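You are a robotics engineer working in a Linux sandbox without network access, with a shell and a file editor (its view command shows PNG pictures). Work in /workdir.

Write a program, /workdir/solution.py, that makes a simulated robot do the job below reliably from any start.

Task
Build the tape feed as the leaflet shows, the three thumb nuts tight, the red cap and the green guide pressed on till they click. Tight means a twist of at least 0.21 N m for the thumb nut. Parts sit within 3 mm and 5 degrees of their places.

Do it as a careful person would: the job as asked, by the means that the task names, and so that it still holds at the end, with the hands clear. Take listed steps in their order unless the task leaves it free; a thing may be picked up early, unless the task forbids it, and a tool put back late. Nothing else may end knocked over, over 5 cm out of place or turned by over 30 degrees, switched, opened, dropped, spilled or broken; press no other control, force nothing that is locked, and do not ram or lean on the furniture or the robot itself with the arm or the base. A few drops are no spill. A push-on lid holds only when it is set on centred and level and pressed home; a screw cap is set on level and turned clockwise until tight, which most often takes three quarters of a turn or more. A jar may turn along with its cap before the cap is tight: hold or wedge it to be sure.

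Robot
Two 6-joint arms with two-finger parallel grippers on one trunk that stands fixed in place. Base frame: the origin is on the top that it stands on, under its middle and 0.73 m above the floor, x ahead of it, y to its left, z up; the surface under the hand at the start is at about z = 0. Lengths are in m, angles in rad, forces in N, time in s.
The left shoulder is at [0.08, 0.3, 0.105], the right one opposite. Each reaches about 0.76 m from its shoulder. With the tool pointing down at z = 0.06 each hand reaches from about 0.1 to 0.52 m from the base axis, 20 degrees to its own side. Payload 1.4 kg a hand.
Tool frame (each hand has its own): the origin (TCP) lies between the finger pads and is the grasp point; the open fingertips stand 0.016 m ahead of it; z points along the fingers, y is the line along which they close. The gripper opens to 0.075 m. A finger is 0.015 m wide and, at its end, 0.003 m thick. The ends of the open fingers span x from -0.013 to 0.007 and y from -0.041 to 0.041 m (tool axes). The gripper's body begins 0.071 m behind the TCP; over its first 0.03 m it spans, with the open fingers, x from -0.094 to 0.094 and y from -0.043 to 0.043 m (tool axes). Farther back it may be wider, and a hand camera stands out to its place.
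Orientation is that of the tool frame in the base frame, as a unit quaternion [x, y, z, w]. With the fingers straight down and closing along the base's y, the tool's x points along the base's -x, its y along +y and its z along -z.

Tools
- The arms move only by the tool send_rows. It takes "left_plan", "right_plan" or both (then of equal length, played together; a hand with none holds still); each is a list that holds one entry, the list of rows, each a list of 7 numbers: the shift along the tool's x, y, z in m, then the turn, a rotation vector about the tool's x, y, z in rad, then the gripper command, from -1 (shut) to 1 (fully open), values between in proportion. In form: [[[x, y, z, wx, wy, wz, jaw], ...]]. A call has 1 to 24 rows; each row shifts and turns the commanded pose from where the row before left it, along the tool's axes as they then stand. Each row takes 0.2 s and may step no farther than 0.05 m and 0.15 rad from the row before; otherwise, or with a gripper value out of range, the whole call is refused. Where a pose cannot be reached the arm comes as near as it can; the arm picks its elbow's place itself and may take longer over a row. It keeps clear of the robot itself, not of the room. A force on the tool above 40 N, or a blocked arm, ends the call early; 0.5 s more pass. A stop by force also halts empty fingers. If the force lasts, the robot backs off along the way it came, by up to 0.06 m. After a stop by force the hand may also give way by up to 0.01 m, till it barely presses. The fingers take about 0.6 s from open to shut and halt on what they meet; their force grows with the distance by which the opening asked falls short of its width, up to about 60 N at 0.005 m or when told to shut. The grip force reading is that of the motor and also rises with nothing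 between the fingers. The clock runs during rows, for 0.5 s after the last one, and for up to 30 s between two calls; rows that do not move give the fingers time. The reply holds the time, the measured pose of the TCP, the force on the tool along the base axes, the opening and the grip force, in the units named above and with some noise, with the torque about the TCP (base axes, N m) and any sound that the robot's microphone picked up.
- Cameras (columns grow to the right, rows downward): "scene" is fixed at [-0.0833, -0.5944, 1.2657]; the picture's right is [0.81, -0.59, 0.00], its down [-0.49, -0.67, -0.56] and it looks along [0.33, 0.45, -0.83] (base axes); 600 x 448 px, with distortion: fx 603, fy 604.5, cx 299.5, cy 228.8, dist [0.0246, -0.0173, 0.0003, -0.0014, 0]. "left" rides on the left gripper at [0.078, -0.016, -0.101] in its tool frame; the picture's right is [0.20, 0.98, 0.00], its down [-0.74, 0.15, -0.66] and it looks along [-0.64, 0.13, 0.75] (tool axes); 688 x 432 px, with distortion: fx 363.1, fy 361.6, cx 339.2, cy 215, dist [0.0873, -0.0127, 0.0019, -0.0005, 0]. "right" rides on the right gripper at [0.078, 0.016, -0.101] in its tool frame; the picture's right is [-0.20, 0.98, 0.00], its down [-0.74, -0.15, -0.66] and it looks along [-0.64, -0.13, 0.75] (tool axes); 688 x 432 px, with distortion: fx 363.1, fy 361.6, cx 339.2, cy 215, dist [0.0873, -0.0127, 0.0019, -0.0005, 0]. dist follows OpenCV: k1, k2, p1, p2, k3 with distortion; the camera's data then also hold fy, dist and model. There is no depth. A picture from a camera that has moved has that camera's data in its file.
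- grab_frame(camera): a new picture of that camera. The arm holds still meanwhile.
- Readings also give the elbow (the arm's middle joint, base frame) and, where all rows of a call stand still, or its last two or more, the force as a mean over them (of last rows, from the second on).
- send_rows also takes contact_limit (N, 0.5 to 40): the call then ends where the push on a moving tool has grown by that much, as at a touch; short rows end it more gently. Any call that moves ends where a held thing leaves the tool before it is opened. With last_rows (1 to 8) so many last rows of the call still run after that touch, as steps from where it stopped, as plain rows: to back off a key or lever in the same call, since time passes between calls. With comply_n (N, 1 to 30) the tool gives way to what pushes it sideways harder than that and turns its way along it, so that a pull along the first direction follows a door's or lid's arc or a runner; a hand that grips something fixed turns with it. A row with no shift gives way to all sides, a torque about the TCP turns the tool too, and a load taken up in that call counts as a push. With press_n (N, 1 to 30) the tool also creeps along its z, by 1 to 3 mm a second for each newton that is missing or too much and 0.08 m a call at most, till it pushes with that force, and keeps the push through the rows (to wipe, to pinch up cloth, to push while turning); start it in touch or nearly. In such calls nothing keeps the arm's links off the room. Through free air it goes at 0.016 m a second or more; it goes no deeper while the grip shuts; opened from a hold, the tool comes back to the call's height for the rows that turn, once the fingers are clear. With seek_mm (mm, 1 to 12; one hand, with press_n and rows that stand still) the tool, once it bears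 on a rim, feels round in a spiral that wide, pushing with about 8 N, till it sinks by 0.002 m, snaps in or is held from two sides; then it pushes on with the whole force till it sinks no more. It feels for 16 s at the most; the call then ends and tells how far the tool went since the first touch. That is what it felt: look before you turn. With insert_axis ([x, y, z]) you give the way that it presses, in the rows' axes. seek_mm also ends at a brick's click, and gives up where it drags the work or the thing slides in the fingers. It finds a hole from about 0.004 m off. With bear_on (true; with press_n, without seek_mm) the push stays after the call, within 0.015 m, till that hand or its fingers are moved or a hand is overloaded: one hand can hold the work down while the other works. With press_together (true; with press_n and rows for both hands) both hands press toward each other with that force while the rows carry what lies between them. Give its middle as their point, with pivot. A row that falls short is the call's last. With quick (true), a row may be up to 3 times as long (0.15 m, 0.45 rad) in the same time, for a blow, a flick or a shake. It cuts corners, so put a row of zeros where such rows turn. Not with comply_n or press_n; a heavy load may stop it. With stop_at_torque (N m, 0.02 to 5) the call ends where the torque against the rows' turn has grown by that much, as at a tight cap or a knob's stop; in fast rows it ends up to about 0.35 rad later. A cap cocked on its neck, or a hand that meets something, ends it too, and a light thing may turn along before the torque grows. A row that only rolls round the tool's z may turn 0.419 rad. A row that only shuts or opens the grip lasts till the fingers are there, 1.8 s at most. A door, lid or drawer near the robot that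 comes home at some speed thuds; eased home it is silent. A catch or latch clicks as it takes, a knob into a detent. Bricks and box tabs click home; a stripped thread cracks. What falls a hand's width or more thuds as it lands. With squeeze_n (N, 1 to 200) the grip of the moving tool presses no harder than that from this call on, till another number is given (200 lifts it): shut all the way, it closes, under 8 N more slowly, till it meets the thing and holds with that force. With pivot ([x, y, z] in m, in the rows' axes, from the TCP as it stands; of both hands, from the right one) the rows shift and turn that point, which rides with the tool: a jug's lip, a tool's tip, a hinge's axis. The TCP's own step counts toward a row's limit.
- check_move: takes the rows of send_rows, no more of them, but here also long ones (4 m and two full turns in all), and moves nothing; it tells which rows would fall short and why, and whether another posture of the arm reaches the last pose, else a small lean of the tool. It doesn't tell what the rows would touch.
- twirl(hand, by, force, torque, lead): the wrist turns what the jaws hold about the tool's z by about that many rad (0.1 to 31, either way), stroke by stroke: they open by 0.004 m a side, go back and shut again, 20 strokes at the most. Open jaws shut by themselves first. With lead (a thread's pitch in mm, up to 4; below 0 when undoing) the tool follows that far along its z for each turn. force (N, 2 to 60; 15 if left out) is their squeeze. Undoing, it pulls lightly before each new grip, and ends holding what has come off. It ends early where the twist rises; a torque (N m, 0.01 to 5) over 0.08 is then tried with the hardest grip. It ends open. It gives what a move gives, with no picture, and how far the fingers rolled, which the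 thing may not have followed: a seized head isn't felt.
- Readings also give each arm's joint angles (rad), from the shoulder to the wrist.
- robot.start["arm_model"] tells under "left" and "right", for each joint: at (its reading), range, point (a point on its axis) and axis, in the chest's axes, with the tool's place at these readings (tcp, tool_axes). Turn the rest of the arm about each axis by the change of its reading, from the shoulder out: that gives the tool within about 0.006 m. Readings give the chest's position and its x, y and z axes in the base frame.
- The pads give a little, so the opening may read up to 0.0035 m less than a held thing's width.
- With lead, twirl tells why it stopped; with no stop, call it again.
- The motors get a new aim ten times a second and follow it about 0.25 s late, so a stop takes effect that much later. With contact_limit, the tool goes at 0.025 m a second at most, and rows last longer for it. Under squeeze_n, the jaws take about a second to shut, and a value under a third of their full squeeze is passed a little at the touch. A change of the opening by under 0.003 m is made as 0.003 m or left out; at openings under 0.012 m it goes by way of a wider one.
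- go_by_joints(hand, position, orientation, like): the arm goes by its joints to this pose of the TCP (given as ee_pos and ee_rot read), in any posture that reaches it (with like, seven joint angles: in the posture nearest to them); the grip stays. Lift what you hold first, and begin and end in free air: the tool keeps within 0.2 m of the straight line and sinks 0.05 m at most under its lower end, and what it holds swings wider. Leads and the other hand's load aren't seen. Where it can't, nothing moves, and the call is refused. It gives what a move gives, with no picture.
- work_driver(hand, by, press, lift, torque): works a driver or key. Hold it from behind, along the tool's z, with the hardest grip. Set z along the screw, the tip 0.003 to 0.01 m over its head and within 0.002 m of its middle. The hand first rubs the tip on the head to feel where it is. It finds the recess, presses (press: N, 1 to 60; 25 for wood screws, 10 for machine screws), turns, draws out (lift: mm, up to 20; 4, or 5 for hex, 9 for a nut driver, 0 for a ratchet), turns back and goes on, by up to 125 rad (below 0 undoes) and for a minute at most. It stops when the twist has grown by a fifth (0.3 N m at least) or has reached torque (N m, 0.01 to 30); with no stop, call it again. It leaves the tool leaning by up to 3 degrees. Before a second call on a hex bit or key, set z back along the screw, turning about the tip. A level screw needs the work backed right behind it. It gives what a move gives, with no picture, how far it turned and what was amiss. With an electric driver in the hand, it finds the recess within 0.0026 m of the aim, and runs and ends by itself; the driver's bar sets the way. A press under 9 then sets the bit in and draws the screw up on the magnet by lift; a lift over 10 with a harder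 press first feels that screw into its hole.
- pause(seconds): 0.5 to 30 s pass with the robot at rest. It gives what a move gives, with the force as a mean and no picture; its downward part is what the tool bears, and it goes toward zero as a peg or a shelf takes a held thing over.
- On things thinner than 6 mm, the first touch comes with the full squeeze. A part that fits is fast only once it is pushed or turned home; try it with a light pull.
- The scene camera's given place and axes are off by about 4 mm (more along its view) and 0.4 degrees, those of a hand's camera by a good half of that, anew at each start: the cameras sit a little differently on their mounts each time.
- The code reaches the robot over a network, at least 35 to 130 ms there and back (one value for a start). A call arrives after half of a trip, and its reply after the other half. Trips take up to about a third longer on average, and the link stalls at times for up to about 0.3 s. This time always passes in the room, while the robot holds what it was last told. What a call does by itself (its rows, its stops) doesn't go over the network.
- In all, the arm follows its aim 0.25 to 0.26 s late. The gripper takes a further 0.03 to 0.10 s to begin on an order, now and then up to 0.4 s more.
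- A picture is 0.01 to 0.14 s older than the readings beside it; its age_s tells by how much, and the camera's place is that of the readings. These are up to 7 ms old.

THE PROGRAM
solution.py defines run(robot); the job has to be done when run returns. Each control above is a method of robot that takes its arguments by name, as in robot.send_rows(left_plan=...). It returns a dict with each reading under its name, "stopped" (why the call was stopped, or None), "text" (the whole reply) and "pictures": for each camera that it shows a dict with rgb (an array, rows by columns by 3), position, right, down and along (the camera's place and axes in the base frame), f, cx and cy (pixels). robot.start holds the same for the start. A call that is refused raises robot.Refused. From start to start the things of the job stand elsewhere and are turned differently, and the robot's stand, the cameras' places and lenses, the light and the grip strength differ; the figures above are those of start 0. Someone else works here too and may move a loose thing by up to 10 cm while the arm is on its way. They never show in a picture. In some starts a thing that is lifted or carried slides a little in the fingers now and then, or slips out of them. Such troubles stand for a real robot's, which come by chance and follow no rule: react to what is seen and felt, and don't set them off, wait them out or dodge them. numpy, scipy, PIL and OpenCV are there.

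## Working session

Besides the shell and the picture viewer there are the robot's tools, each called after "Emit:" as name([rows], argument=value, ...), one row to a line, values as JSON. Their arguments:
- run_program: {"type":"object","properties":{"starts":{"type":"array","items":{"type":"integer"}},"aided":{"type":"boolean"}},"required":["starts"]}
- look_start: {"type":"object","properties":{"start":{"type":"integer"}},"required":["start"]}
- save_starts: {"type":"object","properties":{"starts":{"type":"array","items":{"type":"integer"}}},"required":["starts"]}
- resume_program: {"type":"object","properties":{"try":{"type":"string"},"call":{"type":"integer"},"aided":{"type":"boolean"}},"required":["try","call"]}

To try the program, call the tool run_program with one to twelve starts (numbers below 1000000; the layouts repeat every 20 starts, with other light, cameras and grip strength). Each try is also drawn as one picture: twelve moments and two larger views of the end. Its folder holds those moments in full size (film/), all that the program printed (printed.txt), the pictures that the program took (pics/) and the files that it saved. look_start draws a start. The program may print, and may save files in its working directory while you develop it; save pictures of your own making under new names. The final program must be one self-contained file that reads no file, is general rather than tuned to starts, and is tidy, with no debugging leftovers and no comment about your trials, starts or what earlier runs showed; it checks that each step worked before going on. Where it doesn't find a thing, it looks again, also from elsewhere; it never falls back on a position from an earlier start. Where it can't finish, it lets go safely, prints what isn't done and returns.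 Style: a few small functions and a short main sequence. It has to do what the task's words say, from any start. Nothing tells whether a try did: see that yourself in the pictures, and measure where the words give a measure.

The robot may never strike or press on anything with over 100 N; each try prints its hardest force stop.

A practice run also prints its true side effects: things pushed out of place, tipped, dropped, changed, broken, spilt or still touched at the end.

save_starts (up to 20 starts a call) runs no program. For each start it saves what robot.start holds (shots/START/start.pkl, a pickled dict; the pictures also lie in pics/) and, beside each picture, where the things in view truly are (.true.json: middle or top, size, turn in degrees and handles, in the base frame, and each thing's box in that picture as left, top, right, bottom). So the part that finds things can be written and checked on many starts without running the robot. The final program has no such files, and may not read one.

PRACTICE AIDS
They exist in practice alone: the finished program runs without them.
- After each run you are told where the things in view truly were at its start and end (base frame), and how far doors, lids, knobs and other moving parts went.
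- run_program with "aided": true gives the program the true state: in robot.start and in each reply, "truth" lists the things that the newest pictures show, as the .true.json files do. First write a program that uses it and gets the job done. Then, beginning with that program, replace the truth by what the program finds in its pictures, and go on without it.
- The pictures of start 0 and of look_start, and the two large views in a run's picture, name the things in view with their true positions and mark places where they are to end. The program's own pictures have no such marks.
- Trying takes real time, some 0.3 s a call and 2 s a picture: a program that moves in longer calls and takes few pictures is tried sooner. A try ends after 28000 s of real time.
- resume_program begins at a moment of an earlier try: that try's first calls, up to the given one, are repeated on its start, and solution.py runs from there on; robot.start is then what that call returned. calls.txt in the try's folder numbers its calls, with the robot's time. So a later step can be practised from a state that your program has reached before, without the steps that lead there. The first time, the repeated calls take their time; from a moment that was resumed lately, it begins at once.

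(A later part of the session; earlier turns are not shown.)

```bash
cd /workdir; cat dev/src/30_vision.py dev/src/40_arm.py dev/src/50_find.py
```

```text
# ---------------------------------------------------------------- pictures


class View:
    """A picture, the pose of its camera, and the solids of the hand that took it."""

    def __init__(self, picture, gain=1):
        axes = np.array([picture[k] for k in ("right", "down", "along")]).T
        self.read = pose(picture["position"], Rotation.from_matrix(axes).as_matrix())
        self.camera = self.read
        self.focal = np.array([picture["f"], picture.get("fy", picture["f"])])
        self.centre = np.array([picture["cx"], picture["cy"]])
        self.dist = np.array(picture.get("dist", np.zeros(5)), float)
        self.rgb = cv2.GaussianBlur(np.float32(picture["rgb"] * gain), (0, 0), 0.6)
        self.size = np.array(self.rgb.shape[1::-1]) * (1, 0.8)       # below that the palm hides all
        self.hand = []

    def project(self, points):
        x, y, z = np.moveaxis(carry(inv(self.camera), points), -1, 0)
        x, y = x / np.maximum(z, 1e-3), y / np.maximum(z, 1e-3)
        k1, k2, p1, p2, k3 = self.dist
        r = np.minimum(x * x + y * y, 3)
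        bulge = 1 + r * (k1 + r * (k2 + r * k3))
        bent = [x * bulge + 2 * p1 * x * y + p2 * (r + 2 * x * x),
                y * bulge + 2 * p2 * x * y + p1 * (r + 2 * y * y)]
        return np.stack(bent, -1) * self.focal + self.centre

    def cast(self, pixels, height):
        """The points at that height which the pixels show."""
        flat = (np.reshape(pixels, (-1, 1, 2)) - self.centre) / self.focal
        flat = cv2.undistortPoints(flat, np.eye(3), self.dist)[:, 0]
        rays = np.c_[flat, np.ones(len(flat))] @ self.camera[:3, :3].T
        return self.camera[:3, 3] + rays * (height - self.camera[2, 3]) / np.minimum(rays[:, 2:], -1e-3)

    def sample(self, pixels):
        return cv2.remap(self.rgb, np.float32(pixels), None, cv2.INTER_LINEAR, borderMode=cv2.BORDER_REPLICATE)

    def grid(self, stride):
        """Evenly spread pixels that the hand does not cover."""
        pixels = np.mgrid[4:self.size[0]:stride, 4:self.size[1]:stride].reshape(2, -1).T
        return pixels[self.sees(self.cast(pixels, 0))]

    def sees(self, points, bodies=()):
        """Which points are in the picture and hidden neither by the hand nor by the bodies."""
        eye = self.camera[:3, 3]
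        pixels = self.project(points)
        seen = ((pixels > 3) & (pixels < self.size - 4)).all(1) & ((points - eye) @ self.camera[:3, 2] > 0.02)
        rays = (points - eye) / norm(points - eye, axis=1)[:, None]
        for margin, group in ((0.7 * MM, self.hand), (-0.2 * MM, bodies)):
            for solid, where in group:
                near = seen & (norm(np.cross(carry(where, solid.middle) - eye, rays), axis=1) < solid.radius + MM)
                if near.any():
                    back = inv(where)
                    seen[near] = ~solid.hides(carry(back, points[near]), carry(back, eye), margin)
        return seen

    def outline(self, bodies, blockers=()):
        """Points on the visible edges of the bodies, the piece of edge that each stands for, and its hue."""
        rows = []
        for solid, where in bodies:
            edges = solid.outline(carry(inv(where), self.camera[:3, 3]))
            rows.append(np.c_[carry(where, edges[:, :3]), edges[:, 3:] @ where[:3, :3].T,
                              np.tile(solid.hue, (len(edges), 1))])
        rows = np.vstack(rows)
        rows = rows[self.sees(rows[:, :3], [*bodies, *blockers])]
        return rows[:, :3], rows[:, 3:6], rows[:, 6:]

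    def edges(self, points, pieces, hues, reach):
        """For each point: the edge's normal, its length, and the offset and contrast of the picture's edge."""
        pixels = self.project(points)
        along = self.project(points + pieces / 2) - self.project(points - pieces / 2)
        length = norm(along, axis=1) + 1e-9
        along /= length[:, None]
        normal = along[:, ::-1] * (1, -1)
        offsets = np.arange(-reach - 1.5, reach + 1.6, 0.5)
        line = pixels[:, None] + offsets[:, None] * normal[:, None]
        colour = sum(self.sample(line + s * along[:, None]) for s in (-1, 0, 1)) / 765
        logs = np.log(colour + 0.012)
        strange = norm(logs[..., ::2] - logs[..., 1:2] - hues[:, None], axis=2) / (0.2 + 0.35 * norm(hues, axis=1)[:, None])
        belongs = np.nan_to_num(np.exp(-np.minimum(strange[:, 6:], strange[:, :-6]) ** 4), nan=1)
        colour = 2 * colour - colour.mean(2, keepdims=True)
        slope = norm(colour[:, 4:] - colour[:, :-4], axis=2)
        before, at, after, offsets = slope[:, :-2], slope[:, 1:-1], slope[:, 2:], offsets[3:-3]
        peaks = belongs * at * (at > before) * (at >= after) * np.exp(-0.5 * (offsets / reach) ** 2)
        best = np.arange(len(points)), peaks.argmax(1)
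        shift = (before - after)[best] / np.minimum((before + after - 2 * at)[best], -1e-9) / 4
        contrast = peaks[best] / (colour.mean((1, 2)) + 0.1)
        return normal, np.minimum(length, 4), offsets[best[1]] + np.clip(shift, -0.3, 0.3), contrast


@dataclass
class Match:
    shift: np.ndarray       # twist in the frame of the fit
    spread: np.ndarray      # its covariance
    support: float          # share of the visible outline that lies on an edge
    length: float           # length of the visible outline in pixels


def fit(bodies, frame, spread, view, blockers=(), reach=6):
    """Shifts the bodies, by a twist in frame with that prior covariance, onto the edges in the view."""
    shift, prior = np.zeros(6), np.linalg.inv(spread)
    for reach in (*np.geomspace(reach, 2, 3 + (reach > 10)).round(), 2):
        moved = frame @ step(shift)
        points, pieces, hues = view.outline([(solid, moved @ inv(frame) @ where) for solid, where in bodies], blockers)
        if not len(points):
            return Match(np.zeros(6), spread, 0, 0)
        normal, length, offset, contrast = view.edges(points, pieces, hues, reach)
        local, pixels = carry(inv(moved), points), view.project(points)
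        slopes = np.array([((view.project(carry(moved @ step(d), local)) - pixels) * normal).sum(1) / 1e-5
                           for d in np.eye(6) * 1e-5]).T
        trust = length * np.clip(contrast / 0.3 - 0.15, 0, 1) / 6
        trust *= min(1, 60 / (trust.sum() + 1e-9))
        change = np.zeros(6)
        for scale in np.geomspace(reach, 0.3 * reach, 5):
            weight = trust / (1 + ((offset - slopes @ change) / scale) ** 2) ** 2
            normal = slopes.T @ (slopes * weight[:, None]) + prior
            change = np.linalg.solve(normal, slopes.T @ (weight * offset) - prior @ shift)
        shift = twist(frame, moved @ step(change))
    hits = (np.abs(offset - slopes @ change) < 1) * np.clip(contrast / 0.12 - 0.4, 0, 1)
    return Match(shift, np.linalg.inv(normal), hits @ length / length.sum(), length.sum())


def spread_of(mm, degrees):
    return np.diag(np.r_[np.broadcast_to(mm, 3) * MM, np.broadcast_to(degrees, 3) * DEG] ** 2)


# ---------------------------------------------------------------- the arms

OPEN = 0.075
LAG = np.array([3.5, 8, 7, 4.5, 4.5, 4]) * 1e-3     # by which friction keeps a moving joint behind its aim
# Standard deviations of what the readings miss: joint zeros, sag, play, the stand, the tool, and a local rest.
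UNKNOWN = np.r_[[0.03] * 6, [0.02] * 6, [0.003] * 6, 0.01, 0.01, 0.004, 0.01, 0.01, 0.02,
                [0.0007] * 3, [0.003] * 3, [0.0005] * 3, [0.002] * 3]
FLIP = np.diag([-1.0, 1, -1])


class Chain:
    """Kinematics of an arm: a swing, three joints in one plane, the wrist's yaw and its roll."""

    def __init__(self, model, chest):
        at, self.limits, points, axes = (np.delete(model[k], 2, 0) for k in ("at", "range", "point", "axis"))
        wrist = points[5] + axes[5] * ((points[4] - points[5]) @ axes[5])
        flat = [complex(p[2], norm((p - points[0])[:2])) for p in (*points[1:4], wrist)]
        self.foot = points[0] * (1, 1, 0) + chest
        self.shoulder = flat[0]
        self.links = np.diff(flat) * np.exp(-1j * np.cumsum(at[1:4]))
        self.limits += (0.025, -0.025)
        self.limits[2, 0] = 0.3 - np.angle(self.links[1] / self.links[0])
        self.wrist = np.array(model["tool_axes"]) @ (wrist - model["tcp"])

    def forward(self, q):
        flat = self.shoulder + self.links @ np.exp(1j * np.cumsum(q[1:4]))
        swing = pose(self.foot, (0, 0, -q[0])) @ pose((flat.imag, 0, flat.real), (0, q[1:4].sum() - np.pi, 0))
        hand = pose(turn=(q[4] - np.pi / 2, 0, 0)) @ pose(turn=(0, 0, q[5])) @ pose(-FLIP @ self.wrist, FLIP)
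        return swing @ hand

    def joints(self, tool):
        """Joint angles for one pose or many; out of reach, those of the stretched arm."""
        x, y, z = (tool[..., :3, :3] @ self.wrist + tool[..., :3, 3] - self.foot).T
        swing = -np.arctan2(y, x)
        rows = (tool[..., :3, :3] @ FLIP).T
        level = (rows[:, 0] + 1j * rows[:, 1]) * np.exp(1j * swing)
        pitch = np.arctan2(level[2].real, rows[2, 2]) + np.pi
        upper, fore, last = self.links
        span = z + 1j * np.hypot(x, y) - self.shoulder - last * np.exp(1j * pitch)
        bend = (abs(span) ** 2 - abs(upper) ** 2 - abs(fore) ** 2) / (2 * abs(upper * fore))
        elbow = np.arccos(np.clip(bend, -1, 1)) - np.angle(fore / upper)
        lift = np.angle(span / (upper + fore * np.exp(1j * elbow)))
        return np.array([swing, lift, elbow, pitch - lift - elbow, np.arccos(np.clip(level[2].imag, -1, 1)),
                         np.arctan2(level[0].imag, level[1].imag)]).T

    def slack(self, q):
        return np.minimum(q - self.limits[:, 0], self.limits[:, 1] - q).min(-1)

    def levers(self, q):
        """The torque of the hand's weight about each joint, as a share of the largest."""
        heights = [carry(self.forward(q + d), np.array([-0.02, 0, -0.13]))[2] for d in np.eye(7, 6) * 1e-4]
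        return (heights[:6] - heights[6]) / 1e-4 / 0.3


class Arm:
    """An arm with its camera. A Kalman filter learns from every picture where the tool truly is."""

    def __init__(self, robot, side):
        self.robot, self.side = robot, side
        self.chain = Chain(robot.start["arm_model"][side], robot.start["chest position"])
        self.error, self.doubt = np.zeros(len(UNKNOWN)), np.diag(UNKNOWN ** 2)
        self.base, self.jaw, self.bias, self.astray = EYE, OPEN, np.zeros(6), True
        self.kind = self.hold = None        # of the held part, and its pose in the tool's frame
        self.note(robot.start)
        self.command = self.seen_at = self.q
        view = View(robot.start["pictures"][side])
        self.mount = self.told_mount = view.camera = inv(self.chain.forward(self.q)) @ view.read
        match = fit(fingers(self.width, sections=3), self.mount, spread_of(2.5, 0.3), view, reach=12)
        self.mount = view.camera = self.mount @ inv(step(match.shift))
        grey = np.array([carry(where, solid.middle) for solid, where in fingers(self.width, sections=3)[2::3]])
        grey = view.project(grey)[:, None] + np.mgrid[-15:16:3, -15:16:3].reshape(2, -1).T
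        self.gain = 45 / np.median(view.sample(grey), axis=(0, 1))

    def note(self, reply):
        turn = Rotation.from_quat(reply[f"{self.side}_ee_rot"]).as_matrix()
        self.q = self.chain.joints(pose(reply[f"{self.side}_ee_pos"], turn))
        self.width = reply[f"{self.side}_width"]
        self.reply = reply
        return reply

    def posture(self):
        """The joint readings, and to which side the motors take up their play."""
        return self.q, np.clip((self.command - self.q) / 0.005, -1, 1)

    def actual(self, q, play, error):
        q = q + error[:6] + error[6:12] * self.chain.levers(q) + error[12:18] * play
        return self.base @ step(error[18:24]) @ self.chain.forward(q) @ step(error[24:30] + error[30:])

    @property
    def tool(self):
        return self.actual(*self.posture(), self.error)

    def held(self, tool):
        return [Part(self.kind, tool @ self.hold)] if self.kind else []

    def rough_joints(self, tools):
        error = self.error
        tools = inv(self.base @ step(error[18:24])) @ tools @ inv(step(error[24:30] + error[30:]))
        return self.chain.joints(tools) - error[:6]

    def joints(self, tool):
        """The joint readings at which the tool truly has that pose, or comes near it."""
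        q = self.rough_joints(tool)
        return np.clip(q - self.error[6:12] * self.chain.levers(q), *self.chain.limits.T)

    def snap(self):
        view = View(self.robot.grab_frame(camera=self.side)["pictures"][self.side], self.gain)
        self.q = self.chain.joints(view.read @ inv(self.told_mount))
        view.arm, view.posture, view.width = self, self.posture(), self.width
        return self.aim(view)

    def aim(self, view):
        view.tool = self.actual(*view.posture, self.error)
        view.camera, view.hand = view.tool @ self.mount, fingers(view.width, view.tool)
        return view

    def learn(self, view, measure):
        """Corrects the tool's pose in the view; measure turns its covariance into a Match of the world."""
        fade = np.ones(len(UNKNOWN))
        fade[30:] = np.exp(-norm(view.posture[0] - self.seen_at) / 0.4)
        self.error, self.seen_at = self.error * fade, view.posture[0]
        self.doubt = self.doubt * np.outer(fade, fade) + np.diag((1 - fade ** 2) * UNKNOWN ** 2)
        tool = self.aim(view).tool
        slopes = np.array([twist(tool, self.actual(*view.posture, self.error + d))
                           for d in np.eye(len(UNKNOWN)) * 1e-5]).T / 1e-5
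        spread = slopes @ self.doubt @ slopes.T
        match = measure(spread)
        gain = self.doubt @ slopes.T @ np.linalg.inv(spread)
        self.error = self.error + gain @ twist(step(match.shift), EYE)
        self.doubt = self.doubt - gain @ (spread - match.spread) @ gain.T
        self.aim(view)
        return match

    def align(self, view, landmarks, blockers=()):
        def measure(spread):
            reach = np.clip(1000 * np.sqrt(spread.diagonal() @ (16, 16, 16, 0.3, 0.3, 0.3)), 5, 20)
            return fit(landmarks, view.tool, spread, view, blockers, reach)
        return self.learn(view, measure)

    def send(self, rows, **options):
        for i in range(0, len(rows), 24):
            plan = [[*map(float, row), 2 * self.jaw / OPEN - 1] for row in rows[i:i + 24]]
            reply = self.note(self.robot.send_rows(**{f"{self.side}_plan": [plan]}, **options))
            if reply["stopped"] or "press_n" in options or any("out of reach" in key for key in reply):
                self.command, self.astray = self.q, True
                break
        return self.reply

    def play(self, aims, hold=2, pace=1.0, **options):
        """Leads the command through the joint aims."""
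        rows = []
        for aim in aims:
            for n in itertools.count(1):
                way = [self.chain.forward(q) for q in np.linspace(self.command, aim, n + 1)]
                steps = np.array([twist(a, b) for a, b in zip(way, way[1:])])
                if (norm(steps.reshape(-1, 2, 3), axis=2) < np.array([0.04, 0.14]) * pace).all():
                    break
            rows += list(steps)
            self.command = aim
        return self.send(rows + [np.zeros(6)] * hold, **options)

    def reset(self):
        """Makes the command known again, after calls that moved it by themselves."""
        tool = self.chain.forward(self.q)
        with suppress(self.robot.Refused):
            self.note(self.robot.go_by_joints(hand=self.side, position=tool[:3, 3].tolist(),
                                              orientation=Rotation.from_matrix(tool[:3, :3]).as_quat().tolist(),
                                              like=self.reply[f"{self.side}_joint angles"]))
            self.command, self.astray = self.chain.joints(tool), False

    def slide(self, goal, start=None, **options):
        """Moves the tool in a straight line, leading each joint by its lag."""
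        start = self.tool if start is None else start
        way = twist(start, goal)
        n = int(max(norm(way[:3]) / 0.012, norm(way[3:]) / 0.1)) + 1
        aims = np.array([self.joints(start @ step(way * i / n)) for i in range(n + 1)])
        lead = np.clip(np.diff(aims, axis=0) / 0.006, -1, 1)
        return self.play(aims[1:] + self.bias + lead * (LAG - self.error[12:18]), **options)

    def settle(self, goal, within=0.5 * MM, tries=5):
        """Shakes the joints free of their friction until the tool rests at the goal."""
        aim = self.joints(goal)
        for _ in range(tries):
            if norm((goal - self.tool)[:3, 3] * (1, 1, 0.35)) < within:
                break
            self.play([aim + self.bias + 2 * LAG * s for s in (1, -0.85, 0.7, -0.55, 0.4, -0.2, 0)])
            self.bias = self.bias + 0.5 * (aim - self.q)

    def grip(self, width, **options):
        self.jaw = min(width, OPEN)
        return self.send([np.zeros(6)] * 2, **options)

    def twirl(self):
        self.note(self.robot.twirl(hand=self.side, by=31, force=15, torque=0.3, lead=1.25))
        self.command, self.astray = self.q, True

    def overview(self, swing, stretch=0.0):
        """Joint angles at which the camera looks down from high up, the arm swung outward by some degrees."""
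        s = 1 if self.side == "left" else -1
        return np.array([-s * swing * DEG, 0.12 + stretch, 1.62 - stretch, 1.3 - stretch / 2, np.pi / 2 - 0.5 * s, 1.42 * s])

    def sweep(self, stretch=0.0):
        """Stops at postures from which the camera sees this arm's half of the table, then parks."""
        for swing in np.arange(92 if self.side == "left" else 50, -35, -21):
            self.play([self.overview(swing, stretch)])
            yield
        self.play([self.overview(70)])

# ---------------------------------------------------------------- finding the things


def find_fixture(views):
    """The fixture's pose and a rough correction of each arm's tool, from where the views show wood."""
    arms = list(dict.fromkeys(view.arm for view in views))
    pixels = [view.grid(14) for view in views]
    colours = [view.sample(grid[None])[0] + 1 for view, grid in zip(views, pixels)]
    wood = np.clip(np.log(np.vstack(colours)) @ (4, 0, -4) - 0.4, 0, 1)
    scale = np.r_[0.1, 0.2, 0.2, [0.015] * 3, [0.06] * 3, [0.015] * 3, [0.06] * 3]

    def misfit(x, blur):
        shifts = dict(zip(arms, x[3:].reshape(2, 6)))
        for view in views:
            view.camera = inv(pose((*x[:2], 0), (0, 0, x[2]))) @ view.tool @ step(shifts[view.arm]) @ view.arm.mount
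        points = np.vstack([view.cast(grid, 0.013) for view, grid in zip(views, pixels)])
        board, plate = (np.tanh(np.maximum(s.corners.min(0) - points, points - s.corners.max(0))[:, :2].max(1) / blur)
                        for s in (BOARD, PLATE))
        return np.r_[(plate - board) / 2 - wood, x[2:] / scale[2:]]

    starts = [np.r_[x, y, yaw, np.zeros(12)] for x in (0.25, 0.31, 0.37) for y in np.arange(-0.25, 0.3, 0.05)
              for yaw in (-0.2, 0, 0.2)]
    x = min(starts, key=lambda x: norm(misfit(x, 0.03)))
    for blur in (0.025, 0.01, 0.004):
        x = least_squares(misfit, x, x_scale=scale, args=[blur], ftol=1e-3).x
    return pose((*x[:2], 0), (0, 0, x[2])), dict(zip(arms, x[3:].reshape(2, 6)))


def calibrate(views):
    """Finds the fixture and lets each arm learn its errors from the views."""
    fixture, guesses = find_fixture(views)
    for view in views:
        view.arm.base = inv(fixture)
        view.arm.aim(view)
    views = sorted(views, key=lambda view: -len(view.outline(placed([PLATE]))[0]))
    for arm, guess in guesses.items():
        own = [view for view in views if view.arm is arm]
        arm.learn(own[0], lambda spread: Match(twist(step(guess), EYE), spread_of(5, 1), 1, 0))
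        for doubt in (arm.doubt, arm.doubt):
            arm.doubt = doubt
            for view in own:
                view.match = arm.align(view, placed(FIXTURE), placed([LEAFLET]))
    return fixture
```

```bash
cd /workdir; cat dev/src/55_parts.py dev/src/60_bench.py dev/src/70_plan.py
```

```text
GROUND = Terrain(placed([BOARD, PLATE, *STAND[:3]]))


class Sight:
    """The paint at every few pixels of a view, where neither the hand nor the given bodies are in the way."""

    def __init__(self, view, bodies, stride=3):
        self.view, self.stride = view, stride
        self.pixels = np.mgrid[4:view.size[1] - 4:stride, 4:view.size[0] - 4:stride][::-1].transpose(1, 2, 0)
        self.points = view.cast(self.pixels, -5 * MM).reshape(*self.pixels.shape[:2], 3)
        self.open = (np.abs(self.points[..., :2] - (0.05, 0)) < (0.28, 0.6)).all(2)
        self.open[self.open] = view.sees(self.points[self.open], bodies)
        logs = np.log(view.sample(self.pixels) + 3)
        table = np.array([*PAINTS.values(), *SHADED.values()])
        width = 0.07 + 0.12 * norm(table[:, :2], axis=1)
        misfit = (norm(logs[..., None, ::2] - logs[..., None, 1:2] - table[:, :2], axis=3) / width) ** 2
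        hue = misfit[..., :len(PAINTS)].argmin(2)
        level = logs.mean(2) - np.median(np.r_[(logs.mean(2) - table[hue, 2])[self.open & (hue < 2)], 5.14])
        misfit += ((np.clip(level, -1.1, 0.3)[..., None] - table[:, 2]) / 0.25) ** 2 + 4 * np.log(width)
        on_plate = (np.abs(view.cast(self.pixels, 0.016)[:, :2]) < PLATE.corners.max(0)[:2] + 4 * MM).all(1).reshape(hue.shape)
        misfit[~on_plate, 2] += 9
        misfit[on_plate, -1] += 2
        self.paint = np.array([*PAINTS, *SHADED])[misfit.argmin(2)]

    def covered(self, part, points, margin=0):
        eye = self.view.camera[:3, 3]
        back = inv(part.bodies[0][1])
        points, eye = carry(back, points), carry(back, eye)
        return np.any([solid.hides(points, eye, margin) for solid in part.kind.solids], axis=0)

    def around(self, part, scale=1.3):
        """Index of some hundred samples round the part."""
        size = scale * part.kind.radius * self.view.focal[0] / max(norm(part.place - self.view.camera[:3, 3]), 0.05)
        middle, size = (self.view.project(part.place)[::-1] - 4) / self.stride, 1.25 * size / self.stride
        return tuple(slice(max(int(m - size), 0), max(int(m + size) + 2, 0), int(size / 14) + 1) for m in middle)

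    def compare(self, part):
        """How well the part's silhouette and paint agree, how much of it shows, and the shift from one to the other."""
        window = self.around(part)
        free = self.open[window]
        points, paint = self.points[window][free], self.paint[window][free]
        shape = self.covered(part, points) if len(points) else free[free]
        near = norm(np.cross(part.place - self.view.camera[:3, 3], unit(points - self.view.camera[:3, 3])), axis=1)
        eye, ends = (carry(inv(part.pose), p) for p in (self.view.camera[:3, 3], points))
        face = eye + (ends - eye) * ((np.sign(eye[2]) * part.kind.height / 2 - eye[2]) / (ends - eye)[:, 2:])
        solid = norm(face[:, :2], axis=1) >= part.kind.solids[0].bore
        shape, blob = shape & solid, np.isin(paint, part.kind.paints) & (near < 1.25 * part.kind.radius) & solid
        if not shape.any() or not blob.any():
            return 0, np.zeros(3), 0
        shift = (points[blob].mean(0) - points[shape].mean(0)) * (1 - part.place[2] / self.view.camera[2, 3])
        return (shape & blob).sum() / (shape | blob).sum(), shift, (paint[shape] == "rust").mean()

    def strike(self, part):
        """Leaves the part's silhouette out from now on."""
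        window = tuple(slice(s.start, s.stop) for s in self.around(part))
        free = self.open[window]
        if free.any():
            free[free.copy()] = ~self.covered(part, self.points[window][free], 1.2 * MM)


def rest(part):
    """Lowers or lifts the part onto the ground."""
    skin = part.kind.skin @ part.pose[:3, :3].T
    part.pose = raised(part.pose, (GROUND.height(part.place + 0.8 * skin) - part.place[2] - skin[:, 2]).max())
    return part


def downhill(place, radius):
    """Direction of the step in the ground near a place, or None."""
    offsets = np.array(circle(radius, 0))
    heights = GROUND.height(place + offsets)
    return unit((heights.mean() - heights) @ offsets) if np.ptp(heights) > MM else None


def refine(sight, part, blockers, reach=5):
    """The part fitted to the edges in the sight, with a score."""
    part = Part(part.kind, part.pose)
    level = min(norm(part.pose[2, :3] - turn[2, :3]) for turn in part.kind.rests) < 0.03
    spread = spread_of((3, 3, 0.7), (0.5, 0.5, 10)) if level else spread_of((3, 3, 2), 8)
    frame = pose(part.place)
    match = fit(part.bodies, frame, spread, sight.view, blockers, reach)
    part.pose = frame @ step(match.shift) @ inv(frame) @ part.pose
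    shown = sight.view.sees(carry(part.pose, part.kind.skin[::5]), blockers).mean()
    part.iou, part.support, part.shown = sight.compare(part)[0], match.support, shown
    overlap, _, rust = sight.compare(part)
    part.score = overlap * (0.3 + 0.7 * match.support) * (0.35 + 0.65 * shown) + 0.04 * level
    part.rust = rust
    if part.kind is ROLLER and rust > 0.006:
        part.kind = RUBBER
    return part


def guesses(sight, kind, pixel):
    """Poses of a kind near a pixel, rated by their silhouettes."""
    def slid(part, steps):
        for _ in range(steps):
            part.score, shift, _ = sight.compare(rest(part))
            part.pose = pose(shift) @ part.pose
        return part

    place = sight.view.cast(pixel, 0.01 + kind.height / 2)[0]
    first = slid(Part(kind, pose(place) @ kind.rests[0]), 4)
    if first.score < (0.12 if len(kind.rests) > 7 else 0.3):
        return []
    down = downhill(first.place, kind.radius)
    tips = [EYE] if down is None else [pose(turn=np.cross((0, 0, 1), down) * angle)
                                      for angle in np.arange(0, 1, 0.25) * min(1, 0.02 / kind.radius) ** 1.2]
    turns = [tip @ turn for tip in tips for turn in (kind.rests if tip is tips[0] or kind is GUIDE else kind.rests[:1])]
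    return [slid(Part(kind, pose(first.place) @ turn), 3) for turn in turns]


def detect(sight, kinds, blockers):
    """The parts of these kinds that the sight shows."""
    found = []
    for paint in dict.fromkeys(kind.paints[0] for kind in kinds):
        tried = np.zeros(sight.open.shape, np.uint8)
        for _ in range(12):
            mask = cv2.morphologyEx(np.uint8(sight.paint == paint), cv2.MORPH_CLOSE, np.ones((3, 3))) * sight.open
            depth = cv2.distanceTransform(mask, cv2.DIST_L2, 3) * (tried == 0)
            seed = np.unravel_index(depth.argmax(), depth.shape)
            if depth[seed] < 1.9:
                break
            cv2.circle(tried, tuple(map(int, seed[::-1])), int(2 * depth[seed] + 2), 1, -1)
            rated = [part for kind in kinds if kind.paints[0] == paint for part in guesses(sight, kind, sight.pixels[seed])]
            rated = sorted((part for part in rated if part.score > 0.4), key=lambda part: -part.score)[:6]
            best = max((refine(sight, part, blockers) for part in rated), key=lambda part: part.score, default=None)
            if best and best.score > 0.5:
                found.append(best)
                sight.strike(best)
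    return found


# ---------------------------------------------------------------- what is where

TIPS = np.vstack([solid.skin(3 * MM) for solid in FINGERS[1][:2]])
SHANKS = np.vstack([solid.skin(6 * MM) for solid in FINGERS[1][2:]])
BODY = np.vstack([solid.skin(12 * MM) for solid in PALM])
MOTOR = WRIST.skin(12 * MM)


def headroom(terrain, tool, roll, opening, wide=0):
    """How far a hand may sink before it comes too close to the terrain."""
    def both(points):
        points = points + (0, opening / 2, 0)
        return np.vstack([points, points * (1, -1, 1)])

    motor = pose((-0.044, 0, 0), (0, 0, roll)) @ pose((0.044, 0, 0))
    groups = ((both(TIPS), 2, 1.5), (both(SHANKS), 4, 2), (BODY, 9, 5), (carry(motor, MOTOR), 9, 5))
    return min(terrain.headroom(carry(tool, points), margin + wide) - gap * MM for points, margin, gap in groups)


def bodies_of(parts):
    return [body for part in parts for body in part.bodies]


def same_place(one, two):
    """Whether two sightings cannot be of different parts."""
    return any(solid.distance(carry(inv(where), a.place[None]))[0] < 0.45 * min(a.kind.height, a.kind.width * MM)
               for a, b in ((one, two), (two, one)) for solid, where in b.bodies)


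class Bench:
    """The arms, the parts that lie about, and those that are built in."""

    def __init__(self, robot):
        self.arms = [Arm(robot, "left"), Arm(robot, "right")]
        self.loose, self.built = [], []
        for arm in self.arms:
            arm.jaw = 0
            arm.reset()
            arm.play([arm.overview(30), arm.overview(70)])
        views = [arm.snap() for arm in self.arms for _ in arm.sweep()]
        self.fixed = placed([LEAFLET]) + placed(FEET, inv(calibrate(views)))
        self.ground = Terrain(placed(FIXTURE + STAND) + self.fixed)
        self.working = self.arms[-1]
        for view in views:
            self.review(view.arm.aim(view))

    def terrain(self, without=None):
        return Terrain(bodies_of(part for part in self.loose + self.built if part is not without), self.ground)

    def look(self, arm, held=()):
        """Takes a picture, from which the arm learns where it is and the bench where the parts are."""
        view = arm.snap()
        arm.align(view, placed(FIXTURE) + bodies_of(self.built), self.fixed + bodies_of([*self.loose, *held]))
        return view

    def review(self, view):
        known = self.fixed + placed(FIXTURE[2:]) + bodies_of(self.built)
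        sight, kept = Sight(view, known), []
        for part in sorted(self.loose, key=lambda part: -part.kind.radius):
            others = known + bodies_of(other for other in self.loose if other is not part)
            if view.sees(carry(part.pose, part.kind.skin[::5]), others).mean() > 0.4:
                fresh = refine(sight, part, others)
                if fresh.iou < 0.35:
                    continue
                part.score *= 0.9
                if fresh.iou * fresh.support < 0.7:
                    kept += [part, fresh]
                    continue
                part.pose, part.kind, part.score = fresh.pose, fresh.kind, max(part.score, fresh.score)
            kept.append(part)
            if part.score > 0.7:
                sight.strike(part)
        self.loose = []
        for part in sorted(kept + detect(sight, KINDS, known), key=lambda part: -part.score):
            twin = next((other for other in self.loose if same_place(part, other)), None)
            if not twin:
                self.loose.append(part)
            elif (twin.kind, part.kind) == (ROLLER, RUBBER):
                twin.kind = RUBBER


# ---------------------------------------------------------------- planning

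ROOMY, TIGHT, LET_GO = 16 * MM, 10 * MM, 7 * MM         # by how much the jaws are wider than the part


@dataclass(eq=False)
class Seat:
    """Where a part is to be put. From that far above, its pin or socket guides it."""
    kind: Kind
    pose: np.ndarray
    depth: float = 0


@dataclass
class Stance:
    cost: float
    grasp: np.ndarray       # the tool's pose in the part's frame
    lift: float             # by how much the hand has to stay higher than that
    opening: float


@dataclass
class Move:
    cost: float
    arm: Arm
    part: Part
    pick: Stance
    seat: Seat
    put: Stance


def stance(arm, terrain, thing, grasp, rise, lift_cost, most_lift, openings):
    """The easiest of the like ways to hold a part or a seat's part by that grasp, or None."""
    grasps = thing.kind.alike @ grasp
    tools = thing.pose @ grasps
    q = arm.rough_joints(tools)
    slack = np.minimum(arm.chain.slack(q), arm.chain.slack(arm.rough_joints(raised(tools, rise))) + 0.05)
    leans = np.arccos(np.clip(-tools[:, 2, 2], -1, 1))
    costs = np.clip(1 - slack / 0.3, 0, 1) ** 2 + leans ** 2 + 3 * np.abs(tools[:, 2, 1]) + 0.1 * np.abs(q - arm.q).max(1)
    costs[(slack < 0.06) | (leans > 64 * DEG)] = np.inf
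    best = None
    for i in np.argsort(costs):
        if costs[i] >= (best.cost if best else np.inf):
            break
        for more, wide, extra in openings:
            opening = thing.kind.width * MM + more
            lift = max(0, -headroom(terrain, tools[i], q[i, 5], opening, wide))
            cost = costs[i] + extra + lift * lift_cost
            if lift <= most_lift and cost < (best.cost if best else np.inf):
                best = Stance(cost, grasps[i], lift, opening)
            if not lift:
                break
    return best


def pick_stance(arm, terrain, part, grasp):
    return stance(arm, terrain, part, grasp, 0.03, 150, 3.5 * MM, [(ROOMY, 2, 0), (ROOMY, 0, 0.4), (TIGHT, 0, 1)])


def put_stance(arm, terrain, seat, grasp):
    most = max(seat.depth - 12 * MM, 0 if seat.kind is NUT else 3 * MM)
    return stance(arm, terrain, seat, grasp, seat.depth + 0.012, 40, most, [(LET_GO, 1, 0), (LET_GO, 0, 0.3)])


def spare_seats(terrain, part, near):
    """Free, level places to set the part down, in each attitude; the best come first."""
    spots = np.mgrid[-170:171:20, -440:441:20, 0:1].reshape(3, -1).T * MM
    rings = spots[:, None] + np.vstack([circle(r, 0, sides=24) for r in np.arange(0, part.kind.radius + 0.06, 0.008)])
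    heights, radii = terrain.height(rings, 4), norm(rings[0] - spots[0], axis=1)
    uneven = (np.abs(heights - heights[:, :1]) > MM) & (radii < part.kind.radius + 8 * MM)
    free = np.where(heights > heights[:, :1] + 0.012, radii, 1).min(1) - part.kind.radius
    merit = np.minimum(free, 0.05) - 0.3 * norm(spots[:, :2] - near[:2], axis=1)
    chosen = []
    for i in np.argsort(-merit):
        if len(chosen) < 10 and heights[i, 0] < 0.012 and not uneven[i].any() and all(norm(spots[i] - s) > 0.05 for s in chosen):
            chosen.append(spots[i])
    turns = [turn for turn in part.kind.rests if turn[2, 2] > -0.1]
    return [Seat(part.kind, rest(Part(part.kind, pose(spot) @ turn)).pose)
            for upright in (True, False) for spot in chosen for turn in turns if (turn[2, 2] > 0.9) == upright]


def plan(bench, part, seat):
    """The move that takes the part to its seat, or else to a spare one from where it can go on."""
    full, empty, grasps = bench.terrain(), bench.terrain(part), part.kind.grasps
    keys = [(arm, side, n) for arm in bench.arms for side, n in grasps]
    picks = {key: pick_stance(key[0], full, part, grasps[key[1:]]) for key in keys}
    puts = {key: put_stance(key[0], empty, seat, grasps[key[1:]]) for key in keys
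            if abs(key[2]) < (1 if part.kind is NUT else 7)}

    def cheapest(part, goal, options):
        moves = [Move(pick.cost + put.cost + 0.04 * n * n, arm, part, pick, goal, put)
                 for (arm, _, n), pick, put in options if pick and put]
        return min(moves, key=lambda move: move.cost, default=None)

    def set_down(spare, arm, side, n):
        """A part that is let go with a small lean rights itself."""
        for off in (0, -1, 1):
            if put := (side, n + off) in grasps and put_stance(arm, empty, spare, grasps[side, n + off]):
                return replace(put, cost=put.cost + 0.7 * abs(off), lift=max(put.lift, 0.2 * part.kind.radius * abs(off)))

    best = cheapest(part, seat, ((key, picks[key], put) for key, put in puts.items()))
    between = np.mean([carry(arm.base, arm.chain.foot + (0.2, 0, 0)) for arm in bench.arms], axis=0)
    for spare in spare_seats(empty, part, between) if not best or best.cost > 4 else ():
        onward = cheapest(part, seat, ((key, pick_stance(key[0], empty, spare, grasps[key[1:]]), put)
                                       for key, put in puts.items() if put))
        ahead = 2.5 + (onward.cost if onward else 20 + 3 * lean(spare.pose))
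        if not best or ahead < best.cost:
            first = cheapest(part, spare, ((key, pick, set_down(spare, *key)) for key, pick in picks.items() if pick))
            if first and (not best or first.cost + ahead < best.cost):
                best = replace(first, cost=first.cost + ahead)
    return best
```

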